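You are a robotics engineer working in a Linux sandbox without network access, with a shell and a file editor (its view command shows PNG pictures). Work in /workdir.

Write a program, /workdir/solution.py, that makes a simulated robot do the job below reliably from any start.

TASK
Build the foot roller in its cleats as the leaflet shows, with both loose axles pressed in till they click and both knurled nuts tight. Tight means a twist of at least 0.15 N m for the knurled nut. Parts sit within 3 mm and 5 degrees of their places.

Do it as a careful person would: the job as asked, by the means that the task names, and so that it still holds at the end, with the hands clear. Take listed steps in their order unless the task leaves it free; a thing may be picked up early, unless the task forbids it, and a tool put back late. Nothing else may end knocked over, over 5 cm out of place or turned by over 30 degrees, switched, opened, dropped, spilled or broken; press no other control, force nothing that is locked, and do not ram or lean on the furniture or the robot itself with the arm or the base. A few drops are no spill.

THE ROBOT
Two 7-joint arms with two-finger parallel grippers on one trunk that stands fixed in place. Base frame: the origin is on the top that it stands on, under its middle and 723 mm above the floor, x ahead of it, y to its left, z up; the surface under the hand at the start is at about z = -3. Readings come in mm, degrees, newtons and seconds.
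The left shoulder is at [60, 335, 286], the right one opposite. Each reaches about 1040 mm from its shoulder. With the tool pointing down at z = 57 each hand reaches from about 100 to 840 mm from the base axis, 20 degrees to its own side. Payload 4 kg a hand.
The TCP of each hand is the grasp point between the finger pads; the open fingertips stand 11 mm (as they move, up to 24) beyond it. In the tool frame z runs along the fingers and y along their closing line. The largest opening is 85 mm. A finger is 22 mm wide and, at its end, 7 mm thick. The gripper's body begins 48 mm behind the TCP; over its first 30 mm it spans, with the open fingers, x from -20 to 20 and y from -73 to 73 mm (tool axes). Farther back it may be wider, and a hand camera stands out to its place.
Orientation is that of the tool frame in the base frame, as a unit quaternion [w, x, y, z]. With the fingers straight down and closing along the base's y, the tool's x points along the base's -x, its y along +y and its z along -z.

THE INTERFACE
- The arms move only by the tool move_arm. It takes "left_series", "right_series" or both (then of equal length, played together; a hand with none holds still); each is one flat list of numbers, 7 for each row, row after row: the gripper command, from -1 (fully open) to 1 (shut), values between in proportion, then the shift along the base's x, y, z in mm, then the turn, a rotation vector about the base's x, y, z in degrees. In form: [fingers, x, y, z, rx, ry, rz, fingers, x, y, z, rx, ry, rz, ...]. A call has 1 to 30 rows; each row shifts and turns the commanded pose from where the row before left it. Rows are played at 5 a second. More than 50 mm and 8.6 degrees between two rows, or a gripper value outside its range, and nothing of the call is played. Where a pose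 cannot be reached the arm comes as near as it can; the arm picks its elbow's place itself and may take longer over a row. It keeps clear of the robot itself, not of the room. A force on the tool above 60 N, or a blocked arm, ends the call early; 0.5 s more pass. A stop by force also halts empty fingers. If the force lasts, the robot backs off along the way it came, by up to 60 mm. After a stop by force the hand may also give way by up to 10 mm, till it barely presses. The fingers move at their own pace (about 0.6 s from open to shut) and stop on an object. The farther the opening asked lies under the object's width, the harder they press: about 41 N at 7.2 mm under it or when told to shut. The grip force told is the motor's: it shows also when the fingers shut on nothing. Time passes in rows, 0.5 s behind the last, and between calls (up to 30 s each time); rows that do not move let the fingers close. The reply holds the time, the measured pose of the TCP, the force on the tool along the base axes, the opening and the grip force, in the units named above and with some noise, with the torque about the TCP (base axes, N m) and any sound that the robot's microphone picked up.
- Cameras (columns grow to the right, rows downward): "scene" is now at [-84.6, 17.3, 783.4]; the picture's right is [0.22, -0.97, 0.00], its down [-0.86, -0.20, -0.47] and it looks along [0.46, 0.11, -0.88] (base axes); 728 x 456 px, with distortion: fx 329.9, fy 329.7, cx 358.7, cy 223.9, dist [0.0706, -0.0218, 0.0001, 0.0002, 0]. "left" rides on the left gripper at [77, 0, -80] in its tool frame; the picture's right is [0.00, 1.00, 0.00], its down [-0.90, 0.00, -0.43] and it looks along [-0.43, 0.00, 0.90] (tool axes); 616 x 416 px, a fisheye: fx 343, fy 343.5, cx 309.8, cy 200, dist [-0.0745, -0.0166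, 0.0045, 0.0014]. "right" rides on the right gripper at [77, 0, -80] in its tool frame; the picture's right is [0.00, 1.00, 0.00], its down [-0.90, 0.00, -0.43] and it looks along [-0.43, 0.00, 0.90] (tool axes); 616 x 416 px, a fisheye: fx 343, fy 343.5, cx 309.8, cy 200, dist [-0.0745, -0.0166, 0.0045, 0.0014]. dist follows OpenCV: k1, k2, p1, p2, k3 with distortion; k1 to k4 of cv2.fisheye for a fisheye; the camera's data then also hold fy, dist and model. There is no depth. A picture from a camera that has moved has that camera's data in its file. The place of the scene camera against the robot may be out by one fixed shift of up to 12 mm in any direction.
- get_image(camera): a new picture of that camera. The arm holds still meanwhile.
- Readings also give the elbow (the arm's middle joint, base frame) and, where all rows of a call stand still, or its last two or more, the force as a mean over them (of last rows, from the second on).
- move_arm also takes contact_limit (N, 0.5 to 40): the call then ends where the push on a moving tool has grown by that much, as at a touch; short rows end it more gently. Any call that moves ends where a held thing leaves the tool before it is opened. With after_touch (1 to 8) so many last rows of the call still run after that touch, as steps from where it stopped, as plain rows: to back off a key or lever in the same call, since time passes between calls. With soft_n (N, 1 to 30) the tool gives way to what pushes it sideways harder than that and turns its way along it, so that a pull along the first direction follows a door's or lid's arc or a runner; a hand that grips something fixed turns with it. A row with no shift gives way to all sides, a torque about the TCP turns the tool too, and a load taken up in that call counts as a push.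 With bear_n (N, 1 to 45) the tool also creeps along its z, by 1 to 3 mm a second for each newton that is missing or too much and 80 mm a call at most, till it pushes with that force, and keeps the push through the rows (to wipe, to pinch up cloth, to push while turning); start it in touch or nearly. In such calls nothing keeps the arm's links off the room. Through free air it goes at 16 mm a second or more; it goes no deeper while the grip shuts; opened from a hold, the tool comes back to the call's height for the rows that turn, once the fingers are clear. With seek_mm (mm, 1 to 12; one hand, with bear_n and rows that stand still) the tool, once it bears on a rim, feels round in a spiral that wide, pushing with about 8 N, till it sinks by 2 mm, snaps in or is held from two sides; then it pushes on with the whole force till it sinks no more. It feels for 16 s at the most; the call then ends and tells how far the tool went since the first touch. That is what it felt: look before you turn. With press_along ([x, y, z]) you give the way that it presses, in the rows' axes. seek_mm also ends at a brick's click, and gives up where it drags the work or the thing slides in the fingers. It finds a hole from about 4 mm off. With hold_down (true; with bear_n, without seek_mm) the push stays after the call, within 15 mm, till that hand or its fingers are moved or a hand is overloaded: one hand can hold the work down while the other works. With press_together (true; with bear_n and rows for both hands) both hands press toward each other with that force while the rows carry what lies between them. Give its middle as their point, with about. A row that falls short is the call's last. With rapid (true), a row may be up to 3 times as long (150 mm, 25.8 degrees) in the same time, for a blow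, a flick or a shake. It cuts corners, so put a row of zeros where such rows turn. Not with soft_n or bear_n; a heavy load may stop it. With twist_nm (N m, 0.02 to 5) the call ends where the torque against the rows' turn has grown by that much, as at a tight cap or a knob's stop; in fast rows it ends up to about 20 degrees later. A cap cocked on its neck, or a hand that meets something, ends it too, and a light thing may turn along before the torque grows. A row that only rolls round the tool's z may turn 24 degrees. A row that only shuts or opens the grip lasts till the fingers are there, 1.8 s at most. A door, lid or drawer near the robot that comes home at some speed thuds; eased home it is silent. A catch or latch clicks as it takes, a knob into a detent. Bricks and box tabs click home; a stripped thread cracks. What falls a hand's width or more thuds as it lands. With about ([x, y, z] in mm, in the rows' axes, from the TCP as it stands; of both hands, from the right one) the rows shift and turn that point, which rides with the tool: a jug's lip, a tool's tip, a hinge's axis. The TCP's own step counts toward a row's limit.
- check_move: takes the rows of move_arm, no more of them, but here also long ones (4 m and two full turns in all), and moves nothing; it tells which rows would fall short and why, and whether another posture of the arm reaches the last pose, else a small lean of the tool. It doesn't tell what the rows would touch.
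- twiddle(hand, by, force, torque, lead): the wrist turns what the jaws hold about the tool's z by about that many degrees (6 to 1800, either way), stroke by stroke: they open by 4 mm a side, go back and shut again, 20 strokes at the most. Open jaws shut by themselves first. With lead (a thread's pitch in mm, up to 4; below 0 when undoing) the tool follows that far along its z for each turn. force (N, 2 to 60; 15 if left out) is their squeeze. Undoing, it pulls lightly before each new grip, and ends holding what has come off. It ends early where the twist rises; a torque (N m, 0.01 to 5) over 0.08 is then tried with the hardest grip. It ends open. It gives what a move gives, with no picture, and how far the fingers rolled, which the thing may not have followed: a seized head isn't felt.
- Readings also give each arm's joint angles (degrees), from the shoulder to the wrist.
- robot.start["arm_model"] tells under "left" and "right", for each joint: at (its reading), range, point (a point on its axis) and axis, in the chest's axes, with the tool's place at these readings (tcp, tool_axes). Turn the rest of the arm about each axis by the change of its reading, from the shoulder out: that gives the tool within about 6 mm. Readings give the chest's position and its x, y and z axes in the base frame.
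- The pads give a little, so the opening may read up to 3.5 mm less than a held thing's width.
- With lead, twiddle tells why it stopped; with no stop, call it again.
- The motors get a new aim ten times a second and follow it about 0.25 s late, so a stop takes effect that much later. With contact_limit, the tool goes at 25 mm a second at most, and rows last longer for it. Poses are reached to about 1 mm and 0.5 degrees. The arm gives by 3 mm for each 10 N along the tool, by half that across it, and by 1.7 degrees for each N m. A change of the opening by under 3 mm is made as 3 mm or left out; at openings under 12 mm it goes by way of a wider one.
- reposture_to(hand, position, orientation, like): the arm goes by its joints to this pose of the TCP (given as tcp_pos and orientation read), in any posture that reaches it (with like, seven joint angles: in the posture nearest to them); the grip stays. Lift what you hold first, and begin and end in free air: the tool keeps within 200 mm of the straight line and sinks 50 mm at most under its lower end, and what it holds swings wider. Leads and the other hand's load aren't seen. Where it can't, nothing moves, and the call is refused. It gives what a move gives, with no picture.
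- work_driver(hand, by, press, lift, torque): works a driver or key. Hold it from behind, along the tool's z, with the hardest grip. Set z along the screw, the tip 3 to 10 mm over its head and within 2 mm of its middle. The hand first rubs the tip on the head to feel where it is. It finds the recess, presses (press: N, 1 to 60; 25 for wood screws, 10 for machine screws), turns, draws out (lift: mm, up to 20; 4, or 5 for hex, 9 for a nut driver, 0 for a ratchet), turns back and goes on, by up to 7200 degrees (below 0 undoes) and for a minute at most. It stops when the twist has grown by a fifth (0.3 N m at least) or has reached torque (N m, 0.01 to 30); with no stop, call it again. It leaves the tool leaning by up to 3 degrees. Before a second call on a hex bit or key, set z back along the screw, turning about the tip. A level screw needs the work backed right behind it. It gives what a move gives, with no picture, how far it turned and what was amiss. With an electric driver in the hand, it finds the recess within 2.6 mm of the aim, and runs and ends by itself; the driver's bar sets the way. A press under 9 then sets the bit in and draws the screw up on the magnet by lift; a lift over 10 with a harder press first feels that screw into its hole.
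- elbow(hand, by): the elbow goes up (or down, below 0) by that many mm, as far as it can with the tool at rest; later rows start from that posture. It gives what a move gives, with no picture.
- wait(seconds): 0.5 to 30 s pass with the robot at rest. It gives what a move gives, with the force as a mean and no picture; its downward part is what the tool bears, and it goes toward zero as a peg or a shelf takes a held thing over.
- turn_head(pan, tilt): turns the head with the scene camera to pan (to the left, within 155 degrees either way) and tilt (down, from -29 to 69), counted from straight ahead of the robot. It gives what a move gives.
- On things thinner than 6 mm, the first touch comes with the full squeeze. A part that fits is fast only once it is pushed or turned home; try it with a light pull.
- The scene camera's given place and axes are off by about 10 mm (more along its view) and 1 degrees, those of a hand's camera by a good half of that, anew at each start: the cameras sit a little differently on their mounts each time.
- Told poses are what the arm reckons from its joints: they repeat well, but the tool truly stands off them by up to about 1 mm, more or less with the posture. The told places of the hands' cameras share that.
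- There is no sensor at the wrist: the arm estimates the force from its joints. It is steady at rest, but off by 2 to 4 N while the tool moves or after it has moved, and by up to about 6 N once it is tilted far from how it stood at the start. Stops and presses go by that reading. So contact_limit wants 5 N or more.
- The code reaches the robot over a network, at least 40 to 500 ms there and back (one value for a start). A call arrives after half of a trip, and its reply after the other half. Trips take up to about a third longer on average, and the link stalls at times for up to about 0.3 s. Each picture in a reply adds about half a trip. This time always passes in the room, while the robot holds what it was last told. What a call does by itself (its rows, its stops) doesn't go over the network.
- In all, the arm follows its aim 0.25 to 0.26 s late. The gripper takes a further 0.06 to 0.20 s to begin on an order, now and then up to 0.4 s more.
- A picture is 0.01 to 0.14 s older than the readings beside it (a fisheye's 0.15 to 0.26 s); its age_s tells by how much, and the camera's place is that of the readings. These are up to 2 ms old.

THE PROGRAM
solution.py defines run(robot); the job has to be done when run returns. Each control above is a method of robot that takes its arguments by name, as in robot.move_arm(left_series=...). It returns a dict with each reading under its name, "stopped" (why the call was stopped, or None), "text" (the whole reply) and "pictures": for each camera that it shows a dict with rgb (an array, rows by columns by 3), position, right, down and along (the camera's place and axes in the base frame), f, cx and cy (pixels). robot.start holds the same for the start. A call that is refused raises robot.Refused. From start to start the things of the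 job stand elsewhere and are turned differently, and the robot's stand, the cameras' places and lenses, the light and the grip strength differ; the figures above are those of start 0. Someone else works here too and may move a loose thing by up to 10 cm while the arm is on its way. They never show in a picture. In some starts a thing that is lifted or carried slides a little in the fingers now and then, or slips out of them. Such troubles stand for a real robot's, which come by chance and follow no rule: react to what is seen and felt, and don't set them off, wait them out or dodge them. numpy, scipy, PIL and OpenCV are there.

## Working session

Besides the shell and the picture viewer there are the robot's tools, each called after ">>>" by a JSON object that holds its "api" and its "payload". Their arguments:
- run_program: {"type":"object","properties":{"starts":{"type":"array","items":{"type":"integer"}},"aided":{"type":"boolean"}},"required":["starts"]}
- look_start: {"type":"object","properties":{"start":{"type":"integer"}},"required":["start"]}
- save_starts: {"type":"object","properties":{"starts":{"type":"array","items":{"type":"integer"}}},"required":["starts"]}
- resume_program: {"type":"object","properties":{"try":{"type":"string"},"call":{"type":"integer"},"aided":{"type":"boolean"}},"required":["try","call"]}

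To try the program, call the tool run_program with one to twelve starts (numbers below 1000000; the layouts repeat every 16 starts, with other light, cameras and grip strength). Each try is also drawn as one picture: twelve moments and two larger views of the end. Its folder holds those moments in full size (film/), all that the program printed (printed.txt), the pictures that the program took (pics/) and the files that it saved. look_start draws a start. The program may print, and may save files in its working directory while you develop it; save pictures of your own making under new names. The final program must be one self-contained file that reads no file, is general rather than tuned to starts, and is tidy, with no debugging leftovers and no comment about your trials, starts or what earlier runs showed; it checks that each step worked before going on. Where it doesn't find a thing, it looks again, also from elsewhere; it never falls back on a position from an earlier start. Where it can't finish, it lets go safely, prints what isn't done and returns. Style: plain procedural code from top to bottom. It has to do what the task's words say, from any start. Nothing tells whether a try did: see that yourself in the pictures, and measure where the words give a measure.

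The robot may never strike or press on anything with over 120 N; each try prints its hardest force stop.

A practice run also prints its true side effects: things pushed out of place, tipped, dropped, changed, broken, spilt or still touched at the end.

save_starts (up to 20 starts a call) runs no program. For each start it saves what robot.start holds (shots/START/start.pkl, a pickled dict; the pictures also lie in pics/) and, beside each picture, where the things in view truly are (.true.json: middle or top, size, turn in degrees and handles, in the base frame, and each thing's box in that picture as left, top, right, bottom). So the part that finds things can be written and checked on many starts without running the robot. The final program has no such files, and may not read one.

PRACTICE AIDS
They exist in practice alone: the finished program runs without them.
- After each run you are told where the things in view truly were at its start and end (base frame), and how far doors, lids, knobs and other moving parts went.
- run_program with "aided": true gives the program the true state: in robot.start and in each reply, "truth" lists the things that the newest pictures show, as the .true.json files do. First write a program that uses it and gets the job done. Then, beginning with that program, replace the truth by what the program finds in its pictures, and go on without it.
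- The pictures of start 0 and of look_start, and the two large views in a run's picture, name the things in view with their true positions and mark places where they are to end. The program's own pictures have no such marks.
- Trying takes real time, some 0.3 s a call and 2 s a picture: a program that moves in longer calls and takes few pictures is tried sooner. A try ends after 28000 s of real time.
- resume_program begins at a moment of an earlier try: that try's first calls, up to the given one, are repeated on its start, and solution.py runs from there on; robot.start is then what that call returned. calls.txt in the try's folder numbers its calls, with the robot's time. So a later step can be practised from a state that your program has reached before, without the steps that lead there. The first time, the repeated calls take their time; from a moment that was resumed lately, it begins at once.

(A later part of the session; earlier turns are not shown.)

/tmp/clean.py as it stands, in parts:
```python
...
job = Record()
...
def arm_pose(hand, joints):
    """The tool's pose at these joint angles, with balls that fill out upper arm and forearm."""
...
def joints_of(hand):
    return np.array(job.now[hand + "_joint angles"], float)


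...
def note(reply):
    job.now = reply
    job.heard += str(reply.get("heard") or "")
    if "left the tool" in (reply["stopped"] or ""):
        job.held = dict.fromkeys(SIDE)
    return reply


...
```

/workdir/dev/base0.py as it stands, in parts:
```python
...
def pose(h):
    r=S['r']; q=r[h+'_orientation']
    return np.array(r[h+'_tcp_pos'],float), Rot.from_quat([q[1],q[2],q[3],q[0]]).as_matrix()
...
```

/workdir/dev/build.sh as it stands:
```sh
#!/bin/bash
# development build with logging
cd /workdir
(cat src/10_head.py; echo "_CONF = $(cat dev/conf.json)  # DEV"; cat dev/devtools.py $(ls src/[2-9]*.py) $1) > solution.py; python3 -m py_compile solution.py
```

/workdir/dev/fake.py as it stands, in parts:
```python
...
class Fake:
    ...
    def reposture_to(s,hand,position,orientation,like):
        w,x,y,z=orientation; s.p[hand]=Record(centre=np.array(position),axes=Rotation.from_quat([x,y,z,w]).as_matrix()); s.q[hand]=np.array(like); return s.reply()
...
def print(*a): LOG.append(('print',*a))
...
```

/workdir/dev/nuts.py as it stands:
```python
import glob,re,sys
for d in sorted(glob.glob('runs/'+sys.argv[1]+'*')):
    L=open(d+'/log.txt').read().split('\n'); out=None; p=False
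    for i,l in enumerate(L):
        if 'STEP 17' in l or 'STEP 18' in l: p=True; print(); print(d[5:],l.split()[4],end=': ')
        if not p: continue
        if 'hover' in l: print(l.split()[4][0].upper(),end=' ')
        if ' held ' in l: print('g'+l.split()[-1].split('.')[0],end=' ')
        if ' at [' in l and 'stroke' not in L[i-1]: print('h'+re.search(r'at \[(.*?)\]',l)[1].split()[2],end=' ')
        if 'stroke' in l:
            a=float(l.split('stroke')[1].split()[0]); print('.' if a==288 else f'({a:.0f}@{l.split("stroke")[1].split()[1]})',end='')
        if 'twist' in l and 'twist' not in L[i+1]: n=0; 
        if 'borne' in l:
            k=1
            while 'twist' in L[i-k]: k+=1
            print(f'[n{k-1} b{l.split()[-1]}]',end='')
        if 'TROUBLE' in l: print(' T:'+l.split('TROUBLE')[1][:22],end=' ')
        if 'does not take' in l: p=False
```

```bash
cd /workdir; grep -n -B12 -A12 "76 N" runs/022_start29/log.txt | cut -c1-220 | tail -32; C=$(grep "76 N" runs/022_start29/trace.txt | cut -d' ' -f1); awk -v c=$C '$1>=c-8 && $1<=c+6' runs/022_start29/trace.txt | cut -c1-200; tail -3 runs/022_start29/trace.txt | cut -c1-200; grep -n "^ *\($C\|$((C-1))\|$((C-2))\)\b" runs/022_start29/calls.txt | cut -c1-400
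```

```text
96-[585 c293 v49]    refused left [ 18.4  -5.1   2.1 130.1   1.    0.    1.4] [ -7.6   25.32   0.52 133.55 -66.02 -32.89  10.83]
97-[585 c293 v49] TROUBLE the left hand has no clear way there
98-[585 c293 v49]    refused left [ 18.4  -5.1   2.1 130.1   1.    0.    1.4] [ -7.6   28.12   0.52 133.76 -62.92 -33.09   6.52]
99-[585 c293 v49]    refused left [ 18.4  -5.1   2.1 130.1   1.    0.    1.4] [ -7.6   25.32   0.52 133.55 -66.02 -32.89  10.83]
100:[586 c294 v49]       ! {'stops so far': '1, the hardest at 76 N'}
101-[586 c294 v49]    refused left [ 18.5  -9.4   1.8 122.4   0.8  12.    1.4] [ -7.58  24.25   0.45 131.62 -66.07 -29.89  10.83]
102-[586 c294 v49] TROUBLE the left hand has no clear way there
103-[586 c294 v49]    refused left [ 18.5  -9.4   1.8 122.4   0.8  12.    1.4] [ -7.58  27.04   0.45 131.83 -62.97 -30.09   6.52]
104-[586 c294 v49]    refused left [ 18.5  -9.4   1.8 122.4   0.8  12.    1.4] [ -7.58  24.25   0.45 131.62 -66.07 -29.89  10.83]
105-[586 c294 v49]    refused left [ 18.5  -9.4   1.8 122.4   0.8  12.    1.4] [ -7.58  24.25   0.45 131.62 -66.07 -29.89  10.83]
106-[586 c294 v49] TROUBLE the left hand has no clear way there
107-[586 c294 v49]    refused left [ 18.5  -9.4   1.8 122.4   0.8  12.    1.4] [ -7.58  27.04   0.45 131.83 -62.97 -30.09   6.52]
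108-[586 c294 v49]    refused left [ 18.5  -9.4   1.8 122.4   0.8  12.    1.4] [ -7.58  24.25   0.45 131.62 -66.07 -29.89  10.83]
109-[586 c294 v49]    refused left [ 18.5  -9.4   1.8 122.4   0.8  12.    1.4] [ -7.58  24.25   0.45 131.62 -66.07 -29.89  10.83]
110-[586 c294 v49] TROUBLE the left hand has no clear way there
111-[586 c294 v49]    refused left [ 18.5  -9.4   1.8 122.4   0.8  12.    1.4] [ -7.58  27.04   0.45 131.83 -62.97 -30.09   6.52]
112-[586 c294 v49]    refused left [ 18.5  -9.4   1.8 122.4   0.8  12.    1.4] [ -7.58  24.25   0.45 131.62 -66.07 -29.89  10.83]
--
114-[586 c294 v49] TROUBLE the left hand has no clear way there
115-[586 c294 v49]    refused left [ 18.5  -9.4   1.8 122.4   0.8  12.    1.4] [ -7.58  27.04   0.45 131.83 -62.97 -30.09   6.52]
116-[586 c294 v49]    refused left [ 18.5  -9.4   1.8 122.4   0.8  12.    1.4] [ -7.58  24.25   0.45 131.62 -66.07 -29.89  10.83]
117-[586 c294 v49]    refused left [ 18.5  -9.4   1.8 122.4   0.8  12.    1.4] [ -7.58  24.25   0.45 131.62 -66.07 -29.89  10.83]
118-[586 c294 v49] TROUBLE the left hand has no clear way there
119-[586 c294 v49]    refused left [ 18.5  -9.4   1.8 122.4   0.8  12.    1.4] [ -7.58  27.04   0.45 131.83 -62.97 -30.09   6.52]
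120-[586 c294 v49]    refused left [ 18.5  -9.4   1.8 122.4   0.8  12.    1.4] [ -7.58  24.25   0.45 131.62 -66.07 -29.89  10.83]
121-[586 c294 v49]    refused left [ 18.5  -9.4   1.8 122.4   0.8  12.    1.4] [ -7.58  24.25   0.45 131.62 -66.07 -29.89  10.83]
122-[586 c294 v49] TROUBLE the left hand has no clear way there
123-[586 c294 v49]    refused left [ 18.5  -9.4   1.8 122.4   0.8  12.    1.4] [ -7.58  27.04   0.45 131.83 -62.97 -30.09   6.52]
124-[586 c294 v49]    refused left [ 18.5  -9.4   1.8 122.4   0.8  12.    1.4] [ -7.58  24.25   0.45 131.62 -66.07 -29.89  10.83]
125-[586 c294 v49]    refused left [ 18.5  -9.4   1.8 122.4   0.8  12.    1.4] [ -7.58  24.25   0.45 131.62 -66.07 -29.89  10.83]
126:[594 c295 v49]       ! {'stops so far': '1, the hardest at 76 N'}
127-[594 c295 v49] DONE 10 left, real 1083
293 584.8 real 1067 reposture_to {'hand': 'left'} left [514.6, 195.5, 347.3] [-2.9, 6.7, -0.5] [-0.3, -0.27, -0.4] 34.7 [18.4, -5.1, 2.1, 130.1, 1.0, 0.0, 1.4] None
294 586.4 real 1069 move_arm {} left [514.4, 193.5, 400.1] [-6.1, 4.4, 0.5] [-0.23, -0.21, -0.09] 34.7 [18.5, -9.4, 1.8, 122.4, 0.8, 12.0, 1.4] None
295 594.4 real 1083 reposture_to {'hand': 'left'} left [542.7, 256.2, 735.0] [-4.4, 4.0, -0.3] [-0.2, -0.25, -0.32] 34.7 [14.7, -3.2, 5.5, 55.4, 0.7, 69.8, 1.1] Noneawk: fatal: cannot open file `$1>=c-8 && $1<=c+6' for reading: No such file or directory
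bash: 76
290: arithmetic syntax error in expression (error token is "290")
```

View /workdir/runs/022_start29/film.png

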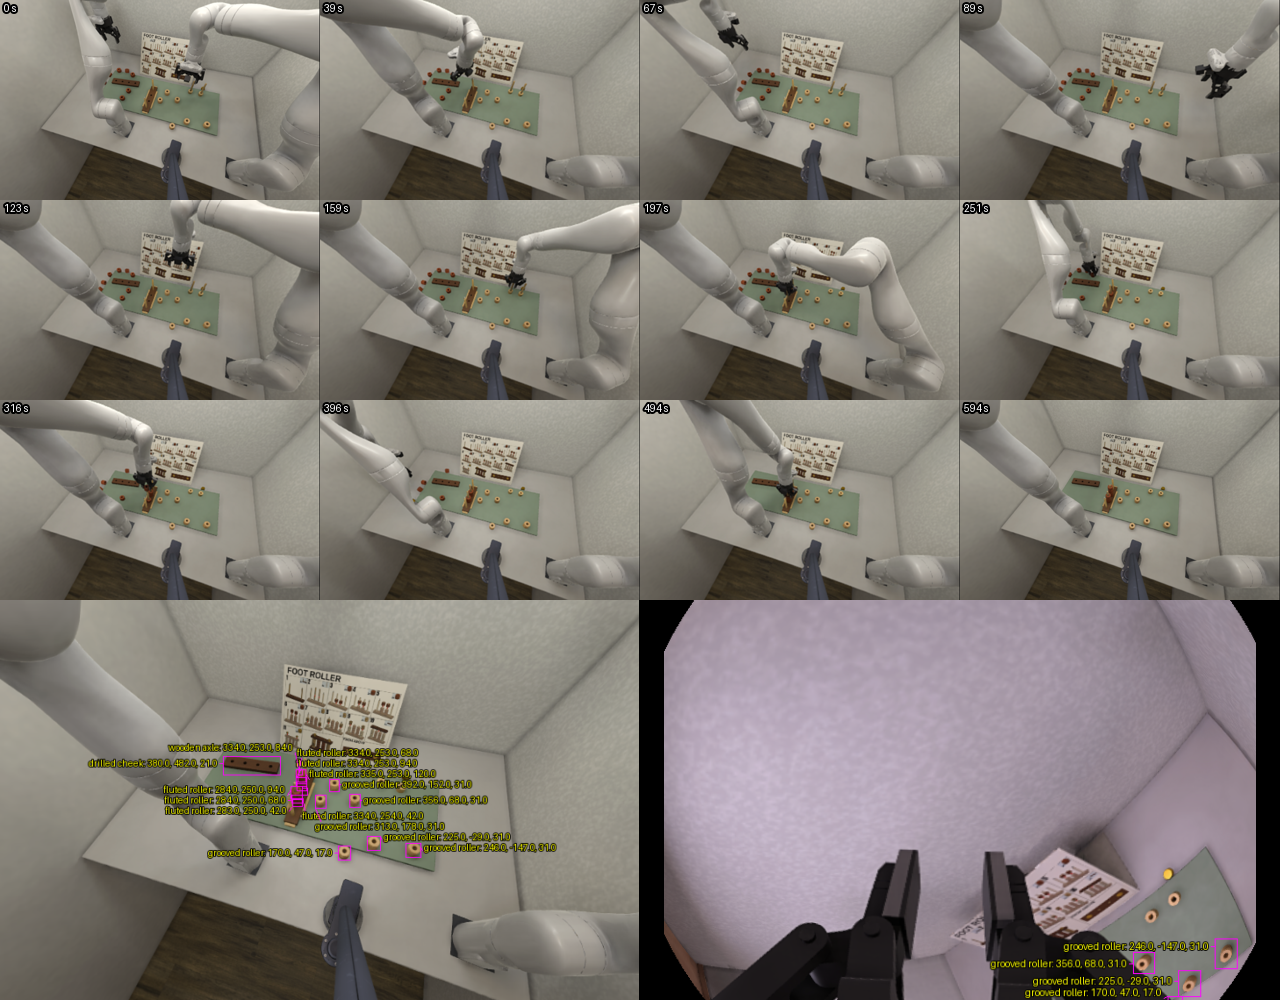

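```bash
cd /workdir && sed -n '76,96p' runs/022_start29/log.txt | cut -c1-240; awk '$1>=280 && $1<=293' runs/022_start29/trace.txt | cut -c1-200; grep -v "^$" runs/022_start29/calls.txt | sed -n '284,298p' | cut -c1-420; grep scale runs/022_start29/log.txt; cat src/40_mat.py
```

```text
[496 c256 v46] STEP 8 fluted 26.0 81.0 real 960
[496 c256 v46]    shift fluted tilt 36.0 to [263.96 573.72  39.11] 16.0
[508 c259 v47]    hover left fluted [258.9  632.71  19.88] moved [-0.09  0.92 -0.01] match 0.49 grow -0.22 grip -87.95 -20.0 [ 4.    0.   12.22] 3.25
[512 c262 v47]    held [ 4.34 -0.4  11.82] width 34.7 33.05 [-2.3, 1.6, 1.6] 48.0
[533 c270 v48]    hover left fluted [263.38 573.25  26.24] moved [-1.06 -1.1  -0.01] match 0.68 grow -0.01 grip 3.32 0.0 [ 0.    0.   19.34] 8.74
[538 c273 v48]    held [ 0.12 -0.22 19.06] width 33.1 33.05 [-1.2, 1.9, -0.8] 47.4
[548 c276 v48]       ! {'stopped': 'stopped in row 19 (left hand): touch'}
[548 c276 v48]    at [-0.23  0.3   0.11] F [-2.9, 3.2, 1.0] T [-0.34, -0.4, 0.02] w 33.1 g 47.3 j7 -18.7
[551 c278 v48] STEP 9 fluted -26.0 81.0 real 1025
[551 c278 v48]    shift fluted tilt 90.0 to [257.56 548.39  38.44] 45.0
[564 c283 v49]    hover left fluted [327.3  643.72  16.09] moved [ 0.95 -0.5  -0.  ] match 0.75 grow -0.2 grip 95.56 -45.0 [ 2.    0.   15.22] 2.45
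[568 c286 v49]    held [ 2.12  0.22 15.6 ] width 34.7 33.05 [1.1, 3.1, -0.3] 47.8
[578 c290 v49]       ! {'stopped': 'stopped (left hand): the force on the tool passed its limit at 76 N (the readings are from after the stop)', 'stops so far': '1, the hardest at 76 N', 'stopped (left hand)': 'the force on the tool passed 
[578 c290 v49] TROUBLE the left arm was stopped (stopped (left hand): the force on the tool passed its limit at 76 N (the readings are from after the stop); the commanded pose is now the measured one)
[578 c290 v49]    refused left [ 11.8   0.3  10.2 129.9  -8.1   7.2  -0.2] [-16.27  39.19   0.   134.98 -84.22 -44.11   8.23]
[578 c290 v49]    refused left [ 11.8   0.3  10.2 129.9  -8.1   7.2  -0.2] [-16.27  35.47   0.   134.7  -88.36 -43.85  13.98]
[580 c291 v49]       ! {'stops so far': '1, the hardest at 76 N'}
[580 c291 v49]    off the mark [-0.4 -3.9  1.3] [ 0.45 -0.12 -0.19]
[580 c292 v49]       ! {'stops so far': '1, the hardest at 76 N'}
[585 c293 v49]       ! {'stops so far': '1, the hardest at 76 N'}
[585 c293 v49]    refused left [ 18.4  -5.1   2.1 130.1   1.    0.    1.4] [ -7.6   25.32   0.52 133.55 -66.02 -32.89  10.83]
280 560.7 real 1037 reposture_to {'hand': 'left'} left [483.7, 544.7, 136.0] [-1.1, 5.2, -0.3] [-0.35, -0.25, -0.32] 47.2 [-6.4, 28.0, 2.5, 133.3, -64.0, -31.9, 5.5] None
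281 562.5 real 1038 reposture_to {'hand': 'left'} left [327.2, 631.8, 80.5] [-2.1, 3.4, -2.3] [0.2, -0.32, -0.32] 47.2 [-14.5, 39.2, 2.5, 134.9, -84.8, -42.7, 8.0] None
282 563.5 real 1039 move_arm {} left [327.3, 631.7, 80.4] [-2.1, 3.5, -2.3] [0.19, -0.31, -0.32] 47.2 [-14.5, 39.2, 2.5, 134.8, -84.8, -42.7, 8.1] None
283 None real 1040 get_image {'camera': 'left'} right None None None None None None
284 564.7 real 1041 move_arm {} left [327.6, 631.8, 60.2] [-0.8, 3.2, -1.5] [0.05, -0.16, -0.2] 47.2 [-14.7, 43.1, 2.4, 135.3, -79.5, -43.2, 1.8] None
285 566.7 real 1042 move_arm {'contact_limit': 8.5} left [328.0, 631.2, 25.4] [1.0, 3.2, -0.6] [-0.03, 0.2, -0.06] 47.2 [-14.9, 49.8, 1.9, 134.7, -73.6, -44.8, -6.8] None
286 568.0 real 1043 move_arm {} left [328.1, 631.2, 25.6] [1.1, 3.1, -0.3] [-0.08, 0.16, -0.04] 34.7 [-14.9, 49.8, 1.9, 134.8, -73.6, -44.8, -6.7] None
287 569.4 real 1044 move_arm {} left [328.2, 631.0, 81.1] [0.6, 4.1, -0.5] [-0.26, 0.05, 0.01] 34.7 [-14.4, 39.1, 2.5, 135.3, -83.7, -42.7, 7.7] None
288 574.0 real 1051 reposture_to {'hand': 'left'} left [568.2, 337.9, 249.3] [-3.1, 4.5, -0.2] [-0.22, -0.13, -0.38] 34.7 [4.0, 11.5, 0.2, 132.0, -30.8, -15.7, 0.9] None
289 576.3 real 1054 reposture_to {'hand': 'left'} left [517.0, 201.4, 347.1] [-1.1, 15.6, -1.2] [-0.8, -0.22, -1.1] 34.7 [17.3, -5.0, 1.7, 129.8, -2.7, 0.4, 0.6] None
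290 577.9 real 1056 reposture_to {'hand': 'left'} left [514.2, 310.2, 276.8] [-1.6, 14.8, -5.4] [-1.12, -0.52, -0.86] 34.7 [11.8, 0.3, 10.2, 129.9, -8.1, 7.2, -0.2] stopped (left hand): the force on t
291 579.8 real 1059 move_arm {} left [513.8, 306.3, 401.3] [-3.9, 2.0, -1.0] [-0.11, -0.53, -0.03] 34.7 [10.3, -8.8, 7.0, 112.4, 0.9, 33.2, -9.3] None
292 580.5 real 1060 move_arm {} left [513.7, 309.7, 399.7] [-4.8, 2.2, -1.0] [-0.07, -0.6, 0.03] 34.7 [9.9, -8.7, 6.6, 112.5, 1.9, 33.2, -10.2] None
293 584.8 real 1067 reposture_to {'hand': 'left'} left [514.6, 195.5, 347.3] [-2.9, 6.7, -0.5] [-0.3, -0.27, -0.4] 34.7 [18.4, -5.1, 2.1, 130.1, 1.0, 0.0, 1.4] None
284 564.7 s move_arm
285 566.7 s move_arm
286 568.0 s move_arm
287 569.4 s move_arm
288 574.0 s reposture_to
289 576.3 s reposture_to
290 577.9 s reposture_to
291 579.8 s move_arm
292 580.5 s move_arm
293 584.8 s reposture_to
294 586.4 s move_arm
295 594.4 s reposture_to
[138 c85 v24] scale 0.97 mat [340.52 204.96  13.14] [154.82 417.02] left-right [-0.19 -0.59  0.  ]
# ------------------------------------------------------------------ the mat and the cleats

def find_mat(view):
    """The green mat as a rectangle: x away from the robot, y along its length."""
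    cells = grid(np.arange(90, 760, 3.0), np.arange(-750, 900, 3.0), 10)
    pixels = project(view, cells)
    bright = sample(view.green, pixels)
    lit = (bright > 0.4 * np.median(bright)) & (sample(view.warmth, pixels) < 0.25)
    green = ndimage.median_filter(sample(view.greenness, pixels), 5)
    low, high = np.percentile(green[lit], [45, 92])
    labels, _ = ndimage.label(ndimage.binary_opening(lit & (green > (low + high) / 2), None, 3))
    sizes = np.bincount(labels.ravel(), labels.ravel() > 0)
    mask = sizes[labels] > 0.1 * sizes.max()
    if high - low < 0.06 or mask.sum() < 1000:
        return None
    centre, (span, depth), angle = cv2.minAreaRect(cells[mask][:, :2].astype(np.float32))
    if span < depth:
        span, depth, angle = depth, span, angle + 90
    if not (740 < span < 930 and 260 < depth < 390):
        return None
    yaw = wrap(angle + 90, 180)
    return Record(centre=np.array([*centre, 10.0]), axes=about_z(yaw), yaw=yaw,
                  half=np.array([depth, span]) / 2)


def find_cleats(view, mat):
    """The middle of the dark cheek that has a pale cleat along either side."""
    cells = from_frame(mat, grid(np.arange(-200, 200, 2.0), np.arange(-420, 420, 2.0), 14))
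    pixels = project(view, cells)
    warm = np.clip(sample(view.warmth, pixels) / 0.3, 0, 1)
    green = sample(view.green, pixels)
    pale = np.clip(green / np.median(green), 0, 1.3)
    cheek = ndimage.uniform_filter(warm, (112, 15))
    middle = ndimage.uniform_filter(pale, (64, 15))
    strip = ndimage.maximum_filter(ndimage.uniform_filter(warm * pale, (64, 3)), (1, 4))
    score = cheek**4 * (np.minimum(np.roll(strip, 14, 1), np.roll(strip, -14, 1)) - middle)
    row, column = np.unravel_index(np.argmax(score), score.shape)
    if score[row, column] < 0.04:
        return None
    along = largest_patch(ndimage.uniform_filter(warm, (3, 19))[:, column] > 0.65)
    return cells[along, column].mean(axis=0)
```

```bash
cd /workdir && grep "refused" runs/02[12]*/log.txt | grep -v start29 | cut -c1-200; for r in 26 30 33 34; do echo "== $r"; grep -B6 -A1 "TROUBLE the left hand has no\|TROUBLE the nut\|TROUBLE the fingers" runs/022_start$r/log.txt | cut -c1-240; done; grep -h " near " runs/022*/log.txt | cut -c1-220
```

```text
runs/021_start13/log.txt:[518 c251 v37]    refused left [  0.8  13.3  -0.6 131.7 -34.9 -17.6   2.4] [ 16.63  -5.     0.   130.     0.     0.    -3.82]
runs/021_start7/log.txt:[823 c363 v55]    refused left [ 64.   48.3  -1.   96.2  74.5 -20.2 128.7] [ 73.82  68.51   0.    26.32   0.    85.17 -70.14]
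runs/022_start26/log.txt:[1315 c661 v100]    refused left [ 33.3  -5.1  -0.3 130.1  -4.5  -0.2 -13.7] [ 38.14  50.13   0.   124.01 -88.58 -59.68   6.77]
runs/022_start26/log.txt:[1315 c661 v100]    refused left [ 33.3  -5.1  -0.3 130.1  -4.5  -0.2 -13.7] [ 38.14  48.19   0.   124.24 -89.58 -59.65   8.75]
runs/022_start26/log.txt:[1316 c662 v100]    refused left [ 33.8  -9.4   0.8 122.6   1.9  11.7 -19.9] [ 38.14  48.19   0.   124.24 -89.58 -59.65   8.75]
== 26
[1292 c651 v99]    shift nut tilt 90.0 to [521.93 306.83  33.13] -60.0
[1300 c655 v100]    hover left nut [540.34 347.74  22.99] moved [-0.1  -0.58  0.01] match 1.0 grow 0.83 grip 77.1 30.0 [-2.    0.   20.36] 3.61
[1305 c658 v100]    held [-1.98 -0.22 20.42] width 26.3 25.08 [-2.1, 1.2, 0.2] 81.2
[1315 c661 v100]    refused left [ 33.3  -5.1  -0.3 130.1  -4.5  -0.2 -13.7] [ 38.14  50.13   0.   124.01 -88.58 -59.68   6.77]
[1315 c661 v100]    refused left [ 33.3  -5.1  -0.3 130.1  -4.5  -0.2 -13.7] [ 38.14  48.19   0.   124.24 -89.58 -59.65   8.75]
[1316 c662 v100]    refused left [ 33.8  -9.4   0.8 122.6   1.9  11.7 -19.9] [ 38.14  48.19   0.   124.24 -89.58 -59.65   8.75]
[1316 c662 v100] TROUBLE the left hand has no clear way there
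[1376 c706 v112]    seen nut [540.86 350.42  23.14] match 0.68 grow -0.11 hue 0.25 tilt 90.0 [ 0.23  0.97 -0.  ] [-0.24  0.61 -1.3  -0.73]
[1399 c721 v116]    near nut [540.86 350.42  23.14] [ 0.23  0.97 -0.  ] 0.68 -> nut [540.6  350.    23.13] [ 0.21  0.98 -0.  ] 0.49 [113, 114, 115, 116] []
[1399 c721 v116]    shift nut tilt 90.0 to [521.09 330.34  33.13] -60.0
[1405 c725 v117]    hover left nut [540.59 347.88  23.14] moved [-0.01 -2.12  0.01] match 1.0 grow 0.82 grip 77.68 30.0 [-2.    0.   20.36] 3.76
[1410 c728 v117]    held [-1.97  0.33 20.6 ] width 26.3 25.08 [-2.3, 1.1, 0.5] 80.4
[1446 c739 v118]    hover left nut [533.75 319.07  21.22] moved [0. 0. 0.] match 0.0 grow 0 grip -12.97 0.0 [ 0.    0.   20.64] 7.05
[1446 c739 v118] TROUBLE the nut is not where it was
[1493 c778 v130]    seen nut [547.73 366.09  21.18] match 0.73 grow 0.06 hue 0.25 tilt 0.0 [0. 0. 1.] [-0.96 -0.95 -0.95 -0.94 -0.8  -0.79 -0.58]
== 30
[821 c376 v53]    held [-0.4   0.3  20.74] width 26.7 25.42 [1.5, 0.1, 1.3] 60.8
[836 c380 v53]       ! {'stopped': 'stopped in row 11 (right hand): touch'}
[836 c380 v53]    at [ 0.22  1.45 11.86] F [0.4, -1.1, 1.7] T [0.1, 0.13, 0.1] w 26.7 g 60.7 j7 142.6
[841 c381 v53]    stroke 288.0 0.0 real 1485
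[841 c381 v53]    at [-0.28  0.05 11.36] F [-0.4, -1.5, 4.5] T [0.18, 0.17, 0.06] w 26.7 g 60.7 j7 -96.6
[843 c382 v53]       ! {'heard': 'thud'}
[851 c386 v53] TROUBLE the nut has fallen off its stud
[908 c426 v65]    seen nut [441.3  404.1   12.51] match 0.65 grow -0.42 hue 0.31 tilt 90.0 [-0.02  1.    0.  ] [ 0.28  0.45 -0.67 -0.28 -1.1  -1.01]
== 33
[173 c102 v26]    held [-0.13  0.29 27.82] width 12.0 12.0 [-0.7, -0.3, -0.1] 74.6
[186 c106 v26]    at [ 0.22 -0.24  2.11] F [0.3, 0.1, -0.3] T [0.09, 0.01, 0.17] w 12.0 g 74.6 j7 -66.2
[188 c107 v26]       ! {'heard': 'snap'}
[190 c108 v26]    at [0.02 0.16 0.21] F [-0.1, -0.2, -2.8] T [0.11, -0.15, 0.02] w 12.0 g 74.5 j7 -66.2
[192 c110 v26] STEP 2 fluted 26.0 0.0 real 250
[197 c113 v27]    hover right fluted [320.13 291.32  25.93] moved [ 0.29 -0.66 -0.01] match 0.7 grow 0.12 grip -0.69 0.0 [ 0.    0.   19.62] 9.44
[205 c118 v27] TROUBLE the fingers did not get the fluted
[253 c157 v39]    long cheek [273.36 176.3   19.78] [-0.   -0.03  1.  ] 0.64
== 34
[550 c255 v40] STEP 11 grooved -78.0 0.0 real 1128
[554 c258 v41]    hover left grooved [ 303.53 -218.05   23.56] moved [ 0.3  -0.69 -0.01] match 0.86 grow 0.13 grip -9.34 0.0 [ 0.    0.   21.92] 16.32
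[558 c261 v41]    held [ 0.36 -0.15 22.04] width 35.6 35.26 [-0.7, -0.8, 0.7] 58.5
[569 c264 v41]    at [-0.05  0.04 51.7 ] F [-0.2, -1.0, -1.0] T [0.29, -0.02, 0.03] w 35.6 g 58.9 j7 -44.3
[572 c266 v41] STEP 12 grooved 78.0 36.0 real 1157
[579 c270 v42]    hover left grooved [ 306.31 -334.19   23.59] moved [-0.14 -0.85 -0.02] match 0.9 grow 0.12 grip -9.34 0.0 [ 0.    0.   21.92] 10.75
[587 c275 v42] TROUBLE the fingers did not get the grooved
[636 c315 v54]    long cheek [337.07 173.57  14.41] [-0.   -0.04  1.  ] 0.54
[668 c318 v55]    near grooved [ 146.45 -270.15   14.48] [-1.   -0.02  0.  ] 0.65 -> grooved [ 147.21 -270.47   14.41] [-1.   -0.02 -0.  ] 0.92 [52, 53, 54, 55] 
[687 c329 v58]    near grooved [ 215.16 -360.51   14.6 ] [-0.13  0.99 -0.  ] 0.71 -> grooved [ 215.27 -360.42   14.39] [-0.12  0.99 -0.  ] 0.89 [56, 57, 58] 
[435 c216 v37]    near fluted [473.14 465.76   8.98] [0. 1. 0.] 0.52 -> fluted [473.58 465.03   8.92] [0.01 1.   0.  ] 0.64 [34, 35, 36, 37] 
[650 c302 v46]    near grooved [130.77 -20.49   9.61] [-1.   -0.03 -0.  ] 0.73 -> grooved [130.5  -21.01   9.55] [-1.   -0.03 -0.  ] 0.82 [43, 44, 45, 46] 
[742 c366 v63]    near grooved [290.2  -98.25  23.49] [-0.91 -0.41  0.  ] 0.78 -> grooved [289.85 -98.71  23.49] [-0.91 -0.41  0.  ] 0.91 [60, 61, 62, 63] 
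[438 c211 v37]    near fluted [185.63 473.27  13.38] [0.02 1.   0.  ] 0.58 -> fluted [185.26 472.38  13.25] [0.02 1.   0.  ] 0.7 [34, 35, 36, 37] 
[725 c363 v61]    near grooved [ 232.84 -423.81   13.7 ] [0.16 0.99 0.  ] 0.52 -> grooved [ 233.32 -424.17   13.8 ] [0.2  0.98 0.  ] 0.89 [58, 59, 60, 61] 
[478 c222 v37]    near fluted [583.94 458.74   8.56] [-0.41 -0.91  0.  ] 0.59 -> fluted [583.69 458.04   8.46] [-0.39 -0.92  0.  ] 0.6 [34, 35, 36, 37] 
[653 c296 v45]    near grooved [ 129.54 -116.81    9.12] [-0.87  0.5  -0.  ] 0.75 -> grooved [ 129.11 -117.01    9.14] [-0.87  0.5   0.  ] 0.87 [43, 44, 45] 
[698 c310 v49]    near grooved [ 219.44 -377.84    9.09] [0.19 0.98 0.  ] 0.81 -> grooved [ 219.84 -377.93    9.09] [ 0.19  0.98 -0.  ] 0.86 [46, 47, 48, 49] 
[758 c325 v53]    near grooved [ 375.64 -429.27    9.1 ] [-0.  1.  0.] 0.71 -> grooved [ 375.92 -429.19    9.06] [ 0.  1. -0.] 0.96 [50, 51, 52, 53] 
[633 c320 v66]    near fluted [385.51 466.55  13.53] [-0.36 -0.93 -0.  ] 0.57 -> fluted [385.54 465.85  13.44] [-0.35 -0.94 -0.  ] 0.67 [63, 64, 65, 66] 
[931 c478 v90]    near grooved [140.37 -83.51  14.02] [-0.98  0.21 -0.  ] 0.74 -> grooved [139.89 -83.64  14.03] [-0.98  0.2   0.  ] 0.91 [87, 88, 89, 90] 
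[1269 c639 v98]    near nut [571.69 418.05   9.28] [0.15 0.99 0.  ] 0.66 -> nut [571.11 417.58   9.38] [0.18 0.98 0.  ] 0.47 [95, 96, 97, 98] []
[1399 c721 v116]    near nut [540.86 350.42  23.14] [ 0.23  0.97 -0.  ] 0.68 -> nut [540.6  350.    23.13] [ 0.21  0.98 -0.  ] 0.49 [113, 114, 115, 116] []
[1602 c846 v147]    near nut [308.97 161.76  23.07] [-0.93  0.38 -0.  ] 0.56 -> nut [308.5  161.99  23.01] [ 0.9  -0.43 -0.  ] 0.5 [144, 145, 146, 147] [0.5]
[567 c277 v42]    near grooved [ 154.77 -269.93   14.71] [-1.  0. -0.] 0.67 -> grooved [ 154.58 -270.47   14.66] [-1.   -0.01 -0.  ] 0.94 [39, 40, 41, 42] 
[623 c291 v46]    near grooved [ 291.54 -346.35   14.86] [-0.32  0.95  0.  ] 0.68 -> grooved [ 291.17 -346.23   14.69] [-0.33  0.94 -0.  ] 0.89 [43, 44, 45, 46] 
[336 c183 v34]    near fluted [492.83 528.75  19.9 ] [0.59 0.04 0.81] 0.52 -> fluted [492.69 528.56  18.57] [0.44 0.01 0.9 ] 0.64 [31, 32, 33, 34] 
[348 c195 v38]    near fluted [259.39 632.42  19.91] [-0.04  0.59  0.81] 0.63 -> fluted [259.   631.79  19.88] [-0.02  0.59  0.81] 0.62 [35, 36, 37, 38] 
[401 c209 v42]    near fluted [326.52 645.38  16.04] [ 0.03 -1.   -0.  ] 0.56 -> fluted [326.35 644.22  16.09] [ 0.1 -1.  -0. ] 0.67 [39, 40, 41, 42] 
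[432 c209 v37]    near fluted [244.94 415.68  19.23] [0.04 0.44 0.9 ] 0.71 -> fluted [245.35 415.23  19.18] [0.05 0.44 0.9 ] 0.62 [34, 35, 36, 37] 
[654 c299 v47]    near grooved [ 423.57 -497.37   17.36] [-0.07  1.    0.  ] 0.8 -> grooved [ 423.69 -497.52   17.32] [-0.08  1.   -0.  ] 0.9 [44, 45, 46, 47] 
[1162 c536 v70]    near nut [441.3  404.1   12.51] [-0.02  1.    0.  ] 0.65 -> nut [441.54 403.22  12.58] [0. 1. 0.] 0.47 [67, 68, 69, 70] []
[415 c219 v37]    near fluted [612.21 469.57  11.37] [ 0.58 -0.08  0.81] 0.57 -> fluted [612.22 469.51  10.03] [ 0.43 -0.08  0.9 ] 0.6 [34, 35, 36, 37] 
[413 c213 v37]    near fluted [564.65 355.47  12.97] [-0.96  0.27 -0.  ] 0.69 -> fluted [563.9  354.53  12.81] [-0.95  0.31  0.  ] 0.66 [34, 35, 36, 37] 
[624 c314 v47]    near grooved [ 182.83 -312.57   13.46] [ 0.28  0.96 -0.  ] 0.66 -> grooved [ 183.18 -312.76   13.41] [0.29 0.96 0.  ] 0.93 [45, 46, 47] 
[894 c453 v55]    near nut [ 479.34 -268.96    8.75] [-1.    0.05 -0.  ] 0.57 -> nut [ 478.54 -268.74    8.85] [ 0.99 -0.12  0.  ] 0.66 [52, 53, 54, 55] [0.55]
[547 c308 v63]    near fluted [159.57 488.69  15.49] [-0.14 -0.99  0.  ] 0.73 -> fluted [159.94 488.87  15.52] [-0.17 -0.99 -0.  ] 0.64 [60, 61, 62, 63] 
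[754 c410 v74]    near grooved [ 224.71 -448.35   16.27] [-0.11  0.99 -0.  ] 0.65 -> grooved [ 225.17 -448.85   16.15] [-0.12  0.99 -0.  ] 0.78 [71, 72, 73, 74] 
[1091 c553 v84]    near nut [226.16 478.5   11.3 ] [-0.11  0.99  0.  ] 0.63 -> nut [225.57 478.14  11.37] [-0.08  1.    0.  ] 0.54 [81, 82, 83, 84] []
[462 c217 v37]    near fluted [478.05 456.5    8.72] [0.08 1.   0.  ] 0.57 -> fluted [478.66 455.94   8.71] [0.08 1.   0.  ] 0.7 [34, 35, 36, 37] 
[766 c356 v59]    near grooved [130.13 -20.88   9.3 ] [-1.   -0.02  0.  ] 0.84 -> grooved [129.83 -21.22   9.31] [-1.   -0.02 -0.  ] 0.88 [56, 57, 58, 59] 
[873 c422 v76]    near grooved [ 334.58 -181.1    23.25] [-0.43  0.9   0.  ] 0.85 -> grooved [ 334.23 -181.31   23.25] [-0.43  0.9   0.  ] 0.94 [73, 74, 75, 76] 
[1370 c714 v113]    near nut [411.58 245.48  18.53] [-0.96  0.28 -0.  ] 0.49 -> nut [411.09 245.12  18.46] [-0.95  0.32  0.  ] 0.54 [110, 111, 112, 113] [0.01]
```

```bash
cd /workdir && for f in runs/022*/log.txt; do echo $f; grep "twists" $f | sed 's/^\[[0-9]* //; s/ v[0-9]*\] *twists//; s/  */ /g' | cut -c1-200; done
```

```text
runs/022_start12/log.txt
c456 [-3 21 37 22 14 4 14 12 4 5 32 32 83] idle 0.03 borne 0.8
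c524 [ 7 15 23 24 21 20 22 19 14 14 19 23 26 3 24 52 54 52 67 79] idle 0.16 borne 0.63
runs/022_start18/log.txt
c578 [-5 10 14 15 18 12 9 47 50 49 55 57 74] idle 0.04 borne 0.7
c648 [-17 -3 -6 0 3 6 14 19 19 16 16 16 12 48 56 59] idle 0.01 borne 0.58
runs/022_start23/log.txt
c520 [-19 7 8 6 7 46 102] idle -0.05 borne 1.07
c590 [-28 -16 -13 -14 -13 -9 -7 -1 -6 -7 12 59] idle -0.09 borne 0.68
runs/022_start25/log.txt
c476 [-20 18 49 86] idle 0.04 borne 0.82
c552 [ 7 53 61 43 51 48 34 32 39 30 34 39 36 40 44 43 61 66 65 66 66 79 86] idle -0.05 borne 0.91
runs/022_start26/log.txt
c593 [-4 -3 0 1 -1 1 1 4 -1 5 8 12 10 8 9 12 6 8 8 6 2 5 0 -1 -2 -2 -7 -6] idle -0.05 borne 0.17
c621 [13 32 33 27 25 22 17 9 1 1 8 15 22 27 37 35 41 52 58 55 62 67 76] idle -0.02 borne 0.78
c954 [ 3 28 30 32 38 40 41 42 46 39 43 31 29 23 27 26 25 24 19 9 10 -4 1 5 -4 0 -3 -5] idle -0.34 borne 0.8
runs/022_start28/log.txt
c418 [-1 17 14 18 19 21 42 66 70 79] idle 0.07 borne 0.72
c479 [-23 -4 5 12 -5 14 10 45 88] idle -0.05 borne 0.93
runs/022_start29/log.txt
runs/022_start30/log.txt
c517 [ 13 42 51 49 65 60 59 60 59 56 49 45 34 33 26 33 27 28 20 10 12 11 13 3 4 2 -9 -11] idle -0.14 borne 0.79
c648 [-2 -5 -1 2 12 7 14 17 23 25 31 26 33 47 46 52 46 49 57 57 53 57 42 41 45 30 25 26] idle -0.21 borne 0.78
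runs/022_start31/log.txt
c430 [ 7 28 13 21 6 32 85] idle 0.07 borne 0.78
c485 [ 0 6 12 6 7 15 4 11 4 36 75] idle 0.09 borne 0.66
runs/022_start32/log.txt
c436 [-3 3 2 1 0 3 3 2 7 5 7 10 10 13 8 9 11 3 26 50 47 48 51 50 54 50 49 49] idle -0.02 borne 0.56
c539 [13 23 26 23 23 18 21 22 23 25 63 89] idle 0.11 borne 0.78
runs/022_start33/log.txt
c535 [ 19 42 39 40 39 37 28 33 70 105] idle 0.15 borne 0.9
c637 [ 2 12 10 14 19 18 18 18 18 16 14 19 20 24 61 106] idle 0.11 borne 0.95
runs/022_start34/log.txt
c683 [-9 -2 2 3 3 9 7 9 8 9 12 16 14 17 13 34 39 34 32 26 21 21 24 25 30 31 41 45] idle 0.04 borne 0.41
c701 [-8 6 5 7 8 9 14 12 11 11 20 53 72] idle 0.04 borne 0.68
c802 [10 27 29 29 33 30 29 27 27 25 28 48 91] idle 0.19 borne 0.72
```

```bash
cd /workdir && awk '$1>=114 && $1<=117' runs/022_start33/trace.txt | cut -c1-150; grep "seen fluted" runs/022_start33/log.txt | sed -n '9,16p' | cut -c1-80; awk '$1>=271 && $1<=274' runs/022_start34/trace.txt | cut -c1-150; grep "c315.*seen grooved" runs/022_start34/log.txt | cut -c1-80; python3 dev/nuts.py 022 2>&1 | cut -c1-100; cat > dev/x_ref.py <<'E'
def attempt(like):
    like=np.array(like,float); pose=arm_pose('left',like); x,y,z,w=Rotation.from_matrix(pose.axes).as_quat().tolist()
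    try:
        r=note(job.robot.reposture_to(hand='left',position=pose.centre.tolist(),orientation=[w,x,y,z],like=like.tolist())); print('ok',like.round(),r['left_joint angles'],r['left_wrist_force'],r['stopped']); return True
    except job.robot.Refused as e: print('refused',like.round(),str(e)[:300]); return False
start=joints_of('left'); goal=np.array([-7.6,25.32,0.52,133.55,-66.02,-32.89,10.83])
done=0
for _ in range(12):
    for share in (1,0.5,0.25,0.125):
        s=done+(1-done)*share
        if attempt(start+s*(goal-start)): done=s; break
    else: break
    if done==1: break
job.steps.clear(); withdraw=lambda: None
E
echo '{"state":"022_start29/c293.pkl","call":293,"exec":"x_ref.py"}' > dev/conf.json; dev/build.sh; ls runs/022_start29/c29*.pkl
```

```text
114 198.4 real 257 move_arm {} right [319.8, 291.4, 80.1] [-2.0, 0.0, -1.3] [-0.02, -0.28, 0.12] 48.0 [67.4, 62.4, 0.5, 44.4, -0.4, 73.3, -67.9] None
115 200.5 real 259 move_arm {'contact_limit': 8.5} right [320.1, 290.9, 45.1] [-1.4, 0.0, -1.2] [-0.1, -0.22, 0.27] 48.0 [67.4, 64.6, 0.6, 46.2, -0.5,
116 202.1 real 260 move_arm {} right [320.1, 291.0, 45.4] [-1.3, -0.1, -1.1] [-0.11, -0.23, 0.25] 0.0 [67.4, 64.6, 0.6, 46.2, -0.5, 69.3, -67.8] None
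117 203.4 real 261 move_arm {} right [320.1, 291.0, 45.3] [-1.3, 0.0, -1.1] [-0.11, -0.22, 0.26] 48.4 [67.4, 64.6, 0.6, 46.2, -0.5, 69.3, -67.8] None
[253 c157 v39]    seen fluted [160.57 489.29  15.61] match 0.64 grow -0.65 hue -
[253 c157 v39]    seen fluted [286.28 236.8   25.97] match 0.61 grow -0.34 hue -
[253 c157 v39]    seen fluted [372.69 378.7   25.94] match 0.55 grow -0.29 hue -
[253 c157 v39]    seen fluted [432.62 271.82  25.93] match 0.53 grow -0.24 hue -
[253 c157 v39]    seen fluted [315.23 430.49  25.92] match 0.52 grow -0.25 hue -
[253 c157 v39]    seen fluted [314.49 356.17  25.92] match 0.52 grow -0.31 hue -
[253 c157 v39]    seen fluted [383.46 449.5   25.95] match 0.46 grow -0.43 hue -
[253 c157 v39]    seen fluted [444.74 350.48  25.96] match 0.43 grow -0.25 hue -
271 580.4 real 1167 move_arm {} left [306.7, -333.8, 80.7] [0.9, -1.1, -1.4] [0.25, 0.12, 0.02] 49.7 [69.8, 70.5, 1.3, 26.0, -1.2, 83.6, -59.8] None
272 582.4 real 1169 move_arm {'contact_limit': 8.5} left [305.8, -333.8, 45.3] [-1.5, -1.2, 0.1] [0.46, -0.08, -0.01] 49.1 [69.8, 72.0, 1.3, 29.1, -1.
273 583.8 real 1170 move_arm {} left [305.9, -333.8, 45.7] [-1.4, -1.2, 0.3] [0.46, -0.07, -0.01] 0.0 [69.8, 72.0, 1.3, 29.2, -1.2, 79.0, -59.9] None
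274 585.3 real 1171 move_arm {} left [305.9, -333.8, 45.6] [-1.5, -1.3, 0.2] [0.47, -0.08, -0.01] 49.7 [69.8, 72.0, 1.3, 29.2, -1.2, 79.0, -59.9] None
[636 c315 v54]    seen grooved [130.13 -20.88   9.3 ] match 0.84 grow -1.07 hue 
[636 c315 v54]    seen grooved [ 216.56 -327.34   23.56] match 0.67 grow 0.09 hu
[636 c315 v54]    seen grooved [ 145.09 -256.88   23.6 ] match 0.67 grow -0.13 h
[636 c315 v54]    seen grooved [ 285.89 -396.65   23.56] match 0.64 grow 0.05 hu

022_start12 17: L g68 h6.68 ......(274@6.0)[n0 b0.8]
022_start12 18: R g68 h6.7 ......(272@6.0)[n0 b0.63]
022_start18 17: R g60 h8.71 ........(162@8.0)[n0 b0.7]
022_start18 18: R g59 h8.54 ........(154@8.0)[n0 b0.58]
022_start23 17: L g73 h7.9 ........(41@8.0)[n0 b1.07]
022_start23 18: R g74 h7.8 ........(17@8.0)[n0 b0.68]
022_start25 17: L g55 h6.71 .......(49@7.0)[n0 b0.82]
022_start25 18: R g55 h6.83 ........[n0 b0.91]
022_start26 17: R g80 h6.1 .......[n0 b0.17].[n0 b0.78]
022_start26 18: L g81 L g81  T: the left hand has no  L g80 L  T: the nut is not where  L g80 gtool'
022_start28 17: L g55 h6.56 .......(31@7.0)[n0 b0.72]
022_start28 18: R g55 h7.09 .......(24@7.0)[n0 b0.93]
022_start30 17: R g60 h11.86 . T: the nut has fallen of L g60 h9.11 ..........[n0 b0.79]
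022_start30 18: L g60 L g60 L g61 h9.28 ..........[n0 b0.78]
022_start31 17: L g65 h6.04 ......(185@6.0)[n0 b0.78]
022_start31 18: L g66 h5.79 ......(176@6.0)[n0 b0.66]
022_start32 17: L g62 h7.24 .......(194@7.0)[n0 b0.56]
022_start32 18: R g63 R g62 R g62 h7.81 .......(183@7.0)[n0 b0.78]
022_start33 17: R g74 h6.55 ......(248@6.0)[n0 b0.9]
022_start33 18: L g75 L g74 L g74 h6.85 ......(247@6.0)[n0 b0.95]
022_start34 17: R g59 gtool'} gone)  T: the right arm was sto L g58 h8.63 ........(151@8.0)[n0 b0.41
022_start34 18: R g59 R g58 h8.74 ........(143@8.0)[n0 b0.72]
runs/022_start29/c290.pkl
runs/022_start29/c293.pkl
runs/022_start29/c294.pkl
```

>>> {"api": "resume_program", "payload": {"try": "022_start29", "call": 293, "aided": true}}

```text
start 29: the program ran to its end; ended at 591 s after 4 calls; force stops 1, the hardest at 76 N; side effects: roller short4 is still touched; picture: runs/023_start29/film.png
truly, at the start (base frame, mm): fluted roller middle [259.0, 633.0, 20.0], turned 32.0 degrees; fluted roller middle [414.0, 645.0, 13.0], turned -41.0 degrees; fluted roller middle [244.0, 438.0, 26.0], turned -87.0 degrees; fluted roller middle [326.0, 645.0, 16.0], turned 5.0 degrees; fluted roller middle [316.0, 425.0, 26.0], turned -5.0 degrees; fluted roller middle [464.0, 463.0, 26.0], turned -103.0 degrees; fluted roller middle [494.0, 530.0, 19.0], turned 76.0 degrees; fluted roller middle [470.0, 588.0, 26.0], turned 39.0 degrees; grooved roller middle [225.0, -29.0, 31.0], turned 124.0 degrees; grooved roller middle [246.0, -147.0, 31.0], turned -53.0 degrees; grooved roller middle [170.0, 47.0, 17.0], turned -51.0 degrees; grooved roller middle [313.0, 178.0, 31.0], turned 62.0 degrees; grooved roller middle [356.0, 68.0, 31.0],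 turned 106.0 degrees; grooved roller middle [392.0, 152.0, 31.0], turned 27.0 degrees; drilled cheek middle [380.0, 482.0, 21.0], turned -80.0 degrees; wooden axle middle [460.0, -2.0, 80.0], turned -87.0 degrees
truly, at the end (base frame, mm): fluted roller middle [335.0, 253.0, 120.0], turned -176.0 degrees; fluted roller middle [284.0, 250.0, 68.0], turned 43.0 degrees; fluted roller middle [334.0, 253.0, 94.0], turned -87.0 degrees; fluted roller middle [492.0, 558.0, 146.0], turned -27.0 degrees; fluted roller middle [334.0, 254.0, 42.0], turned 5.0 degrees; fluted roller middle [283.0, 250.0, 42.0], turned -108.0 degrees; fluted roller middle [284.0, 250.0, 94.0], turned -44.0 degrees; fluted roller middle [334.0, 253.0, 68.0], turned 39.0 degrees; grooved roller middle [225.0, -29.0, 31.0], turned 124.0 degrees; grooved roller middle [246.0, -147.0, 31.0], turned -53.0 degrees; grooved roller middle [170.0, 47.0, 17.0], turned -51.0 degrees; grooved roller middle [313.0, 178.0, 31.0], turned 62.0 degrees; grooved roller middle [356.0, 68.0, 31.0], turned 106.0 degrees; grooved roller middle [392.0, 152.0, 31.0], turned 27.0 degrees; drilled cheek middle [380.0, 482.0, 21.0], turned -80.0 degrees; wooden axle middle [334.0, 253.0, 84.0], turned -86.0 degrees
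refused [ -8.  25.   1. 134. -66. -33.  11.] it found no way there; nothing moved
ok [  5.  10.   0. 132. -32. -17.   5.] [5.3, 10.1, 1.8, 131.8, -29.3, -15.9, 3.0] [-3.2, 3.8, -0.7] None
ok [ -8.  25.   1. 134. -66. -33.  11.] [-9.4, 25.5, -1.5, 133.7, -65.7, -33.8, 10.8] [-2.4, 3.2, -0.8] None
```

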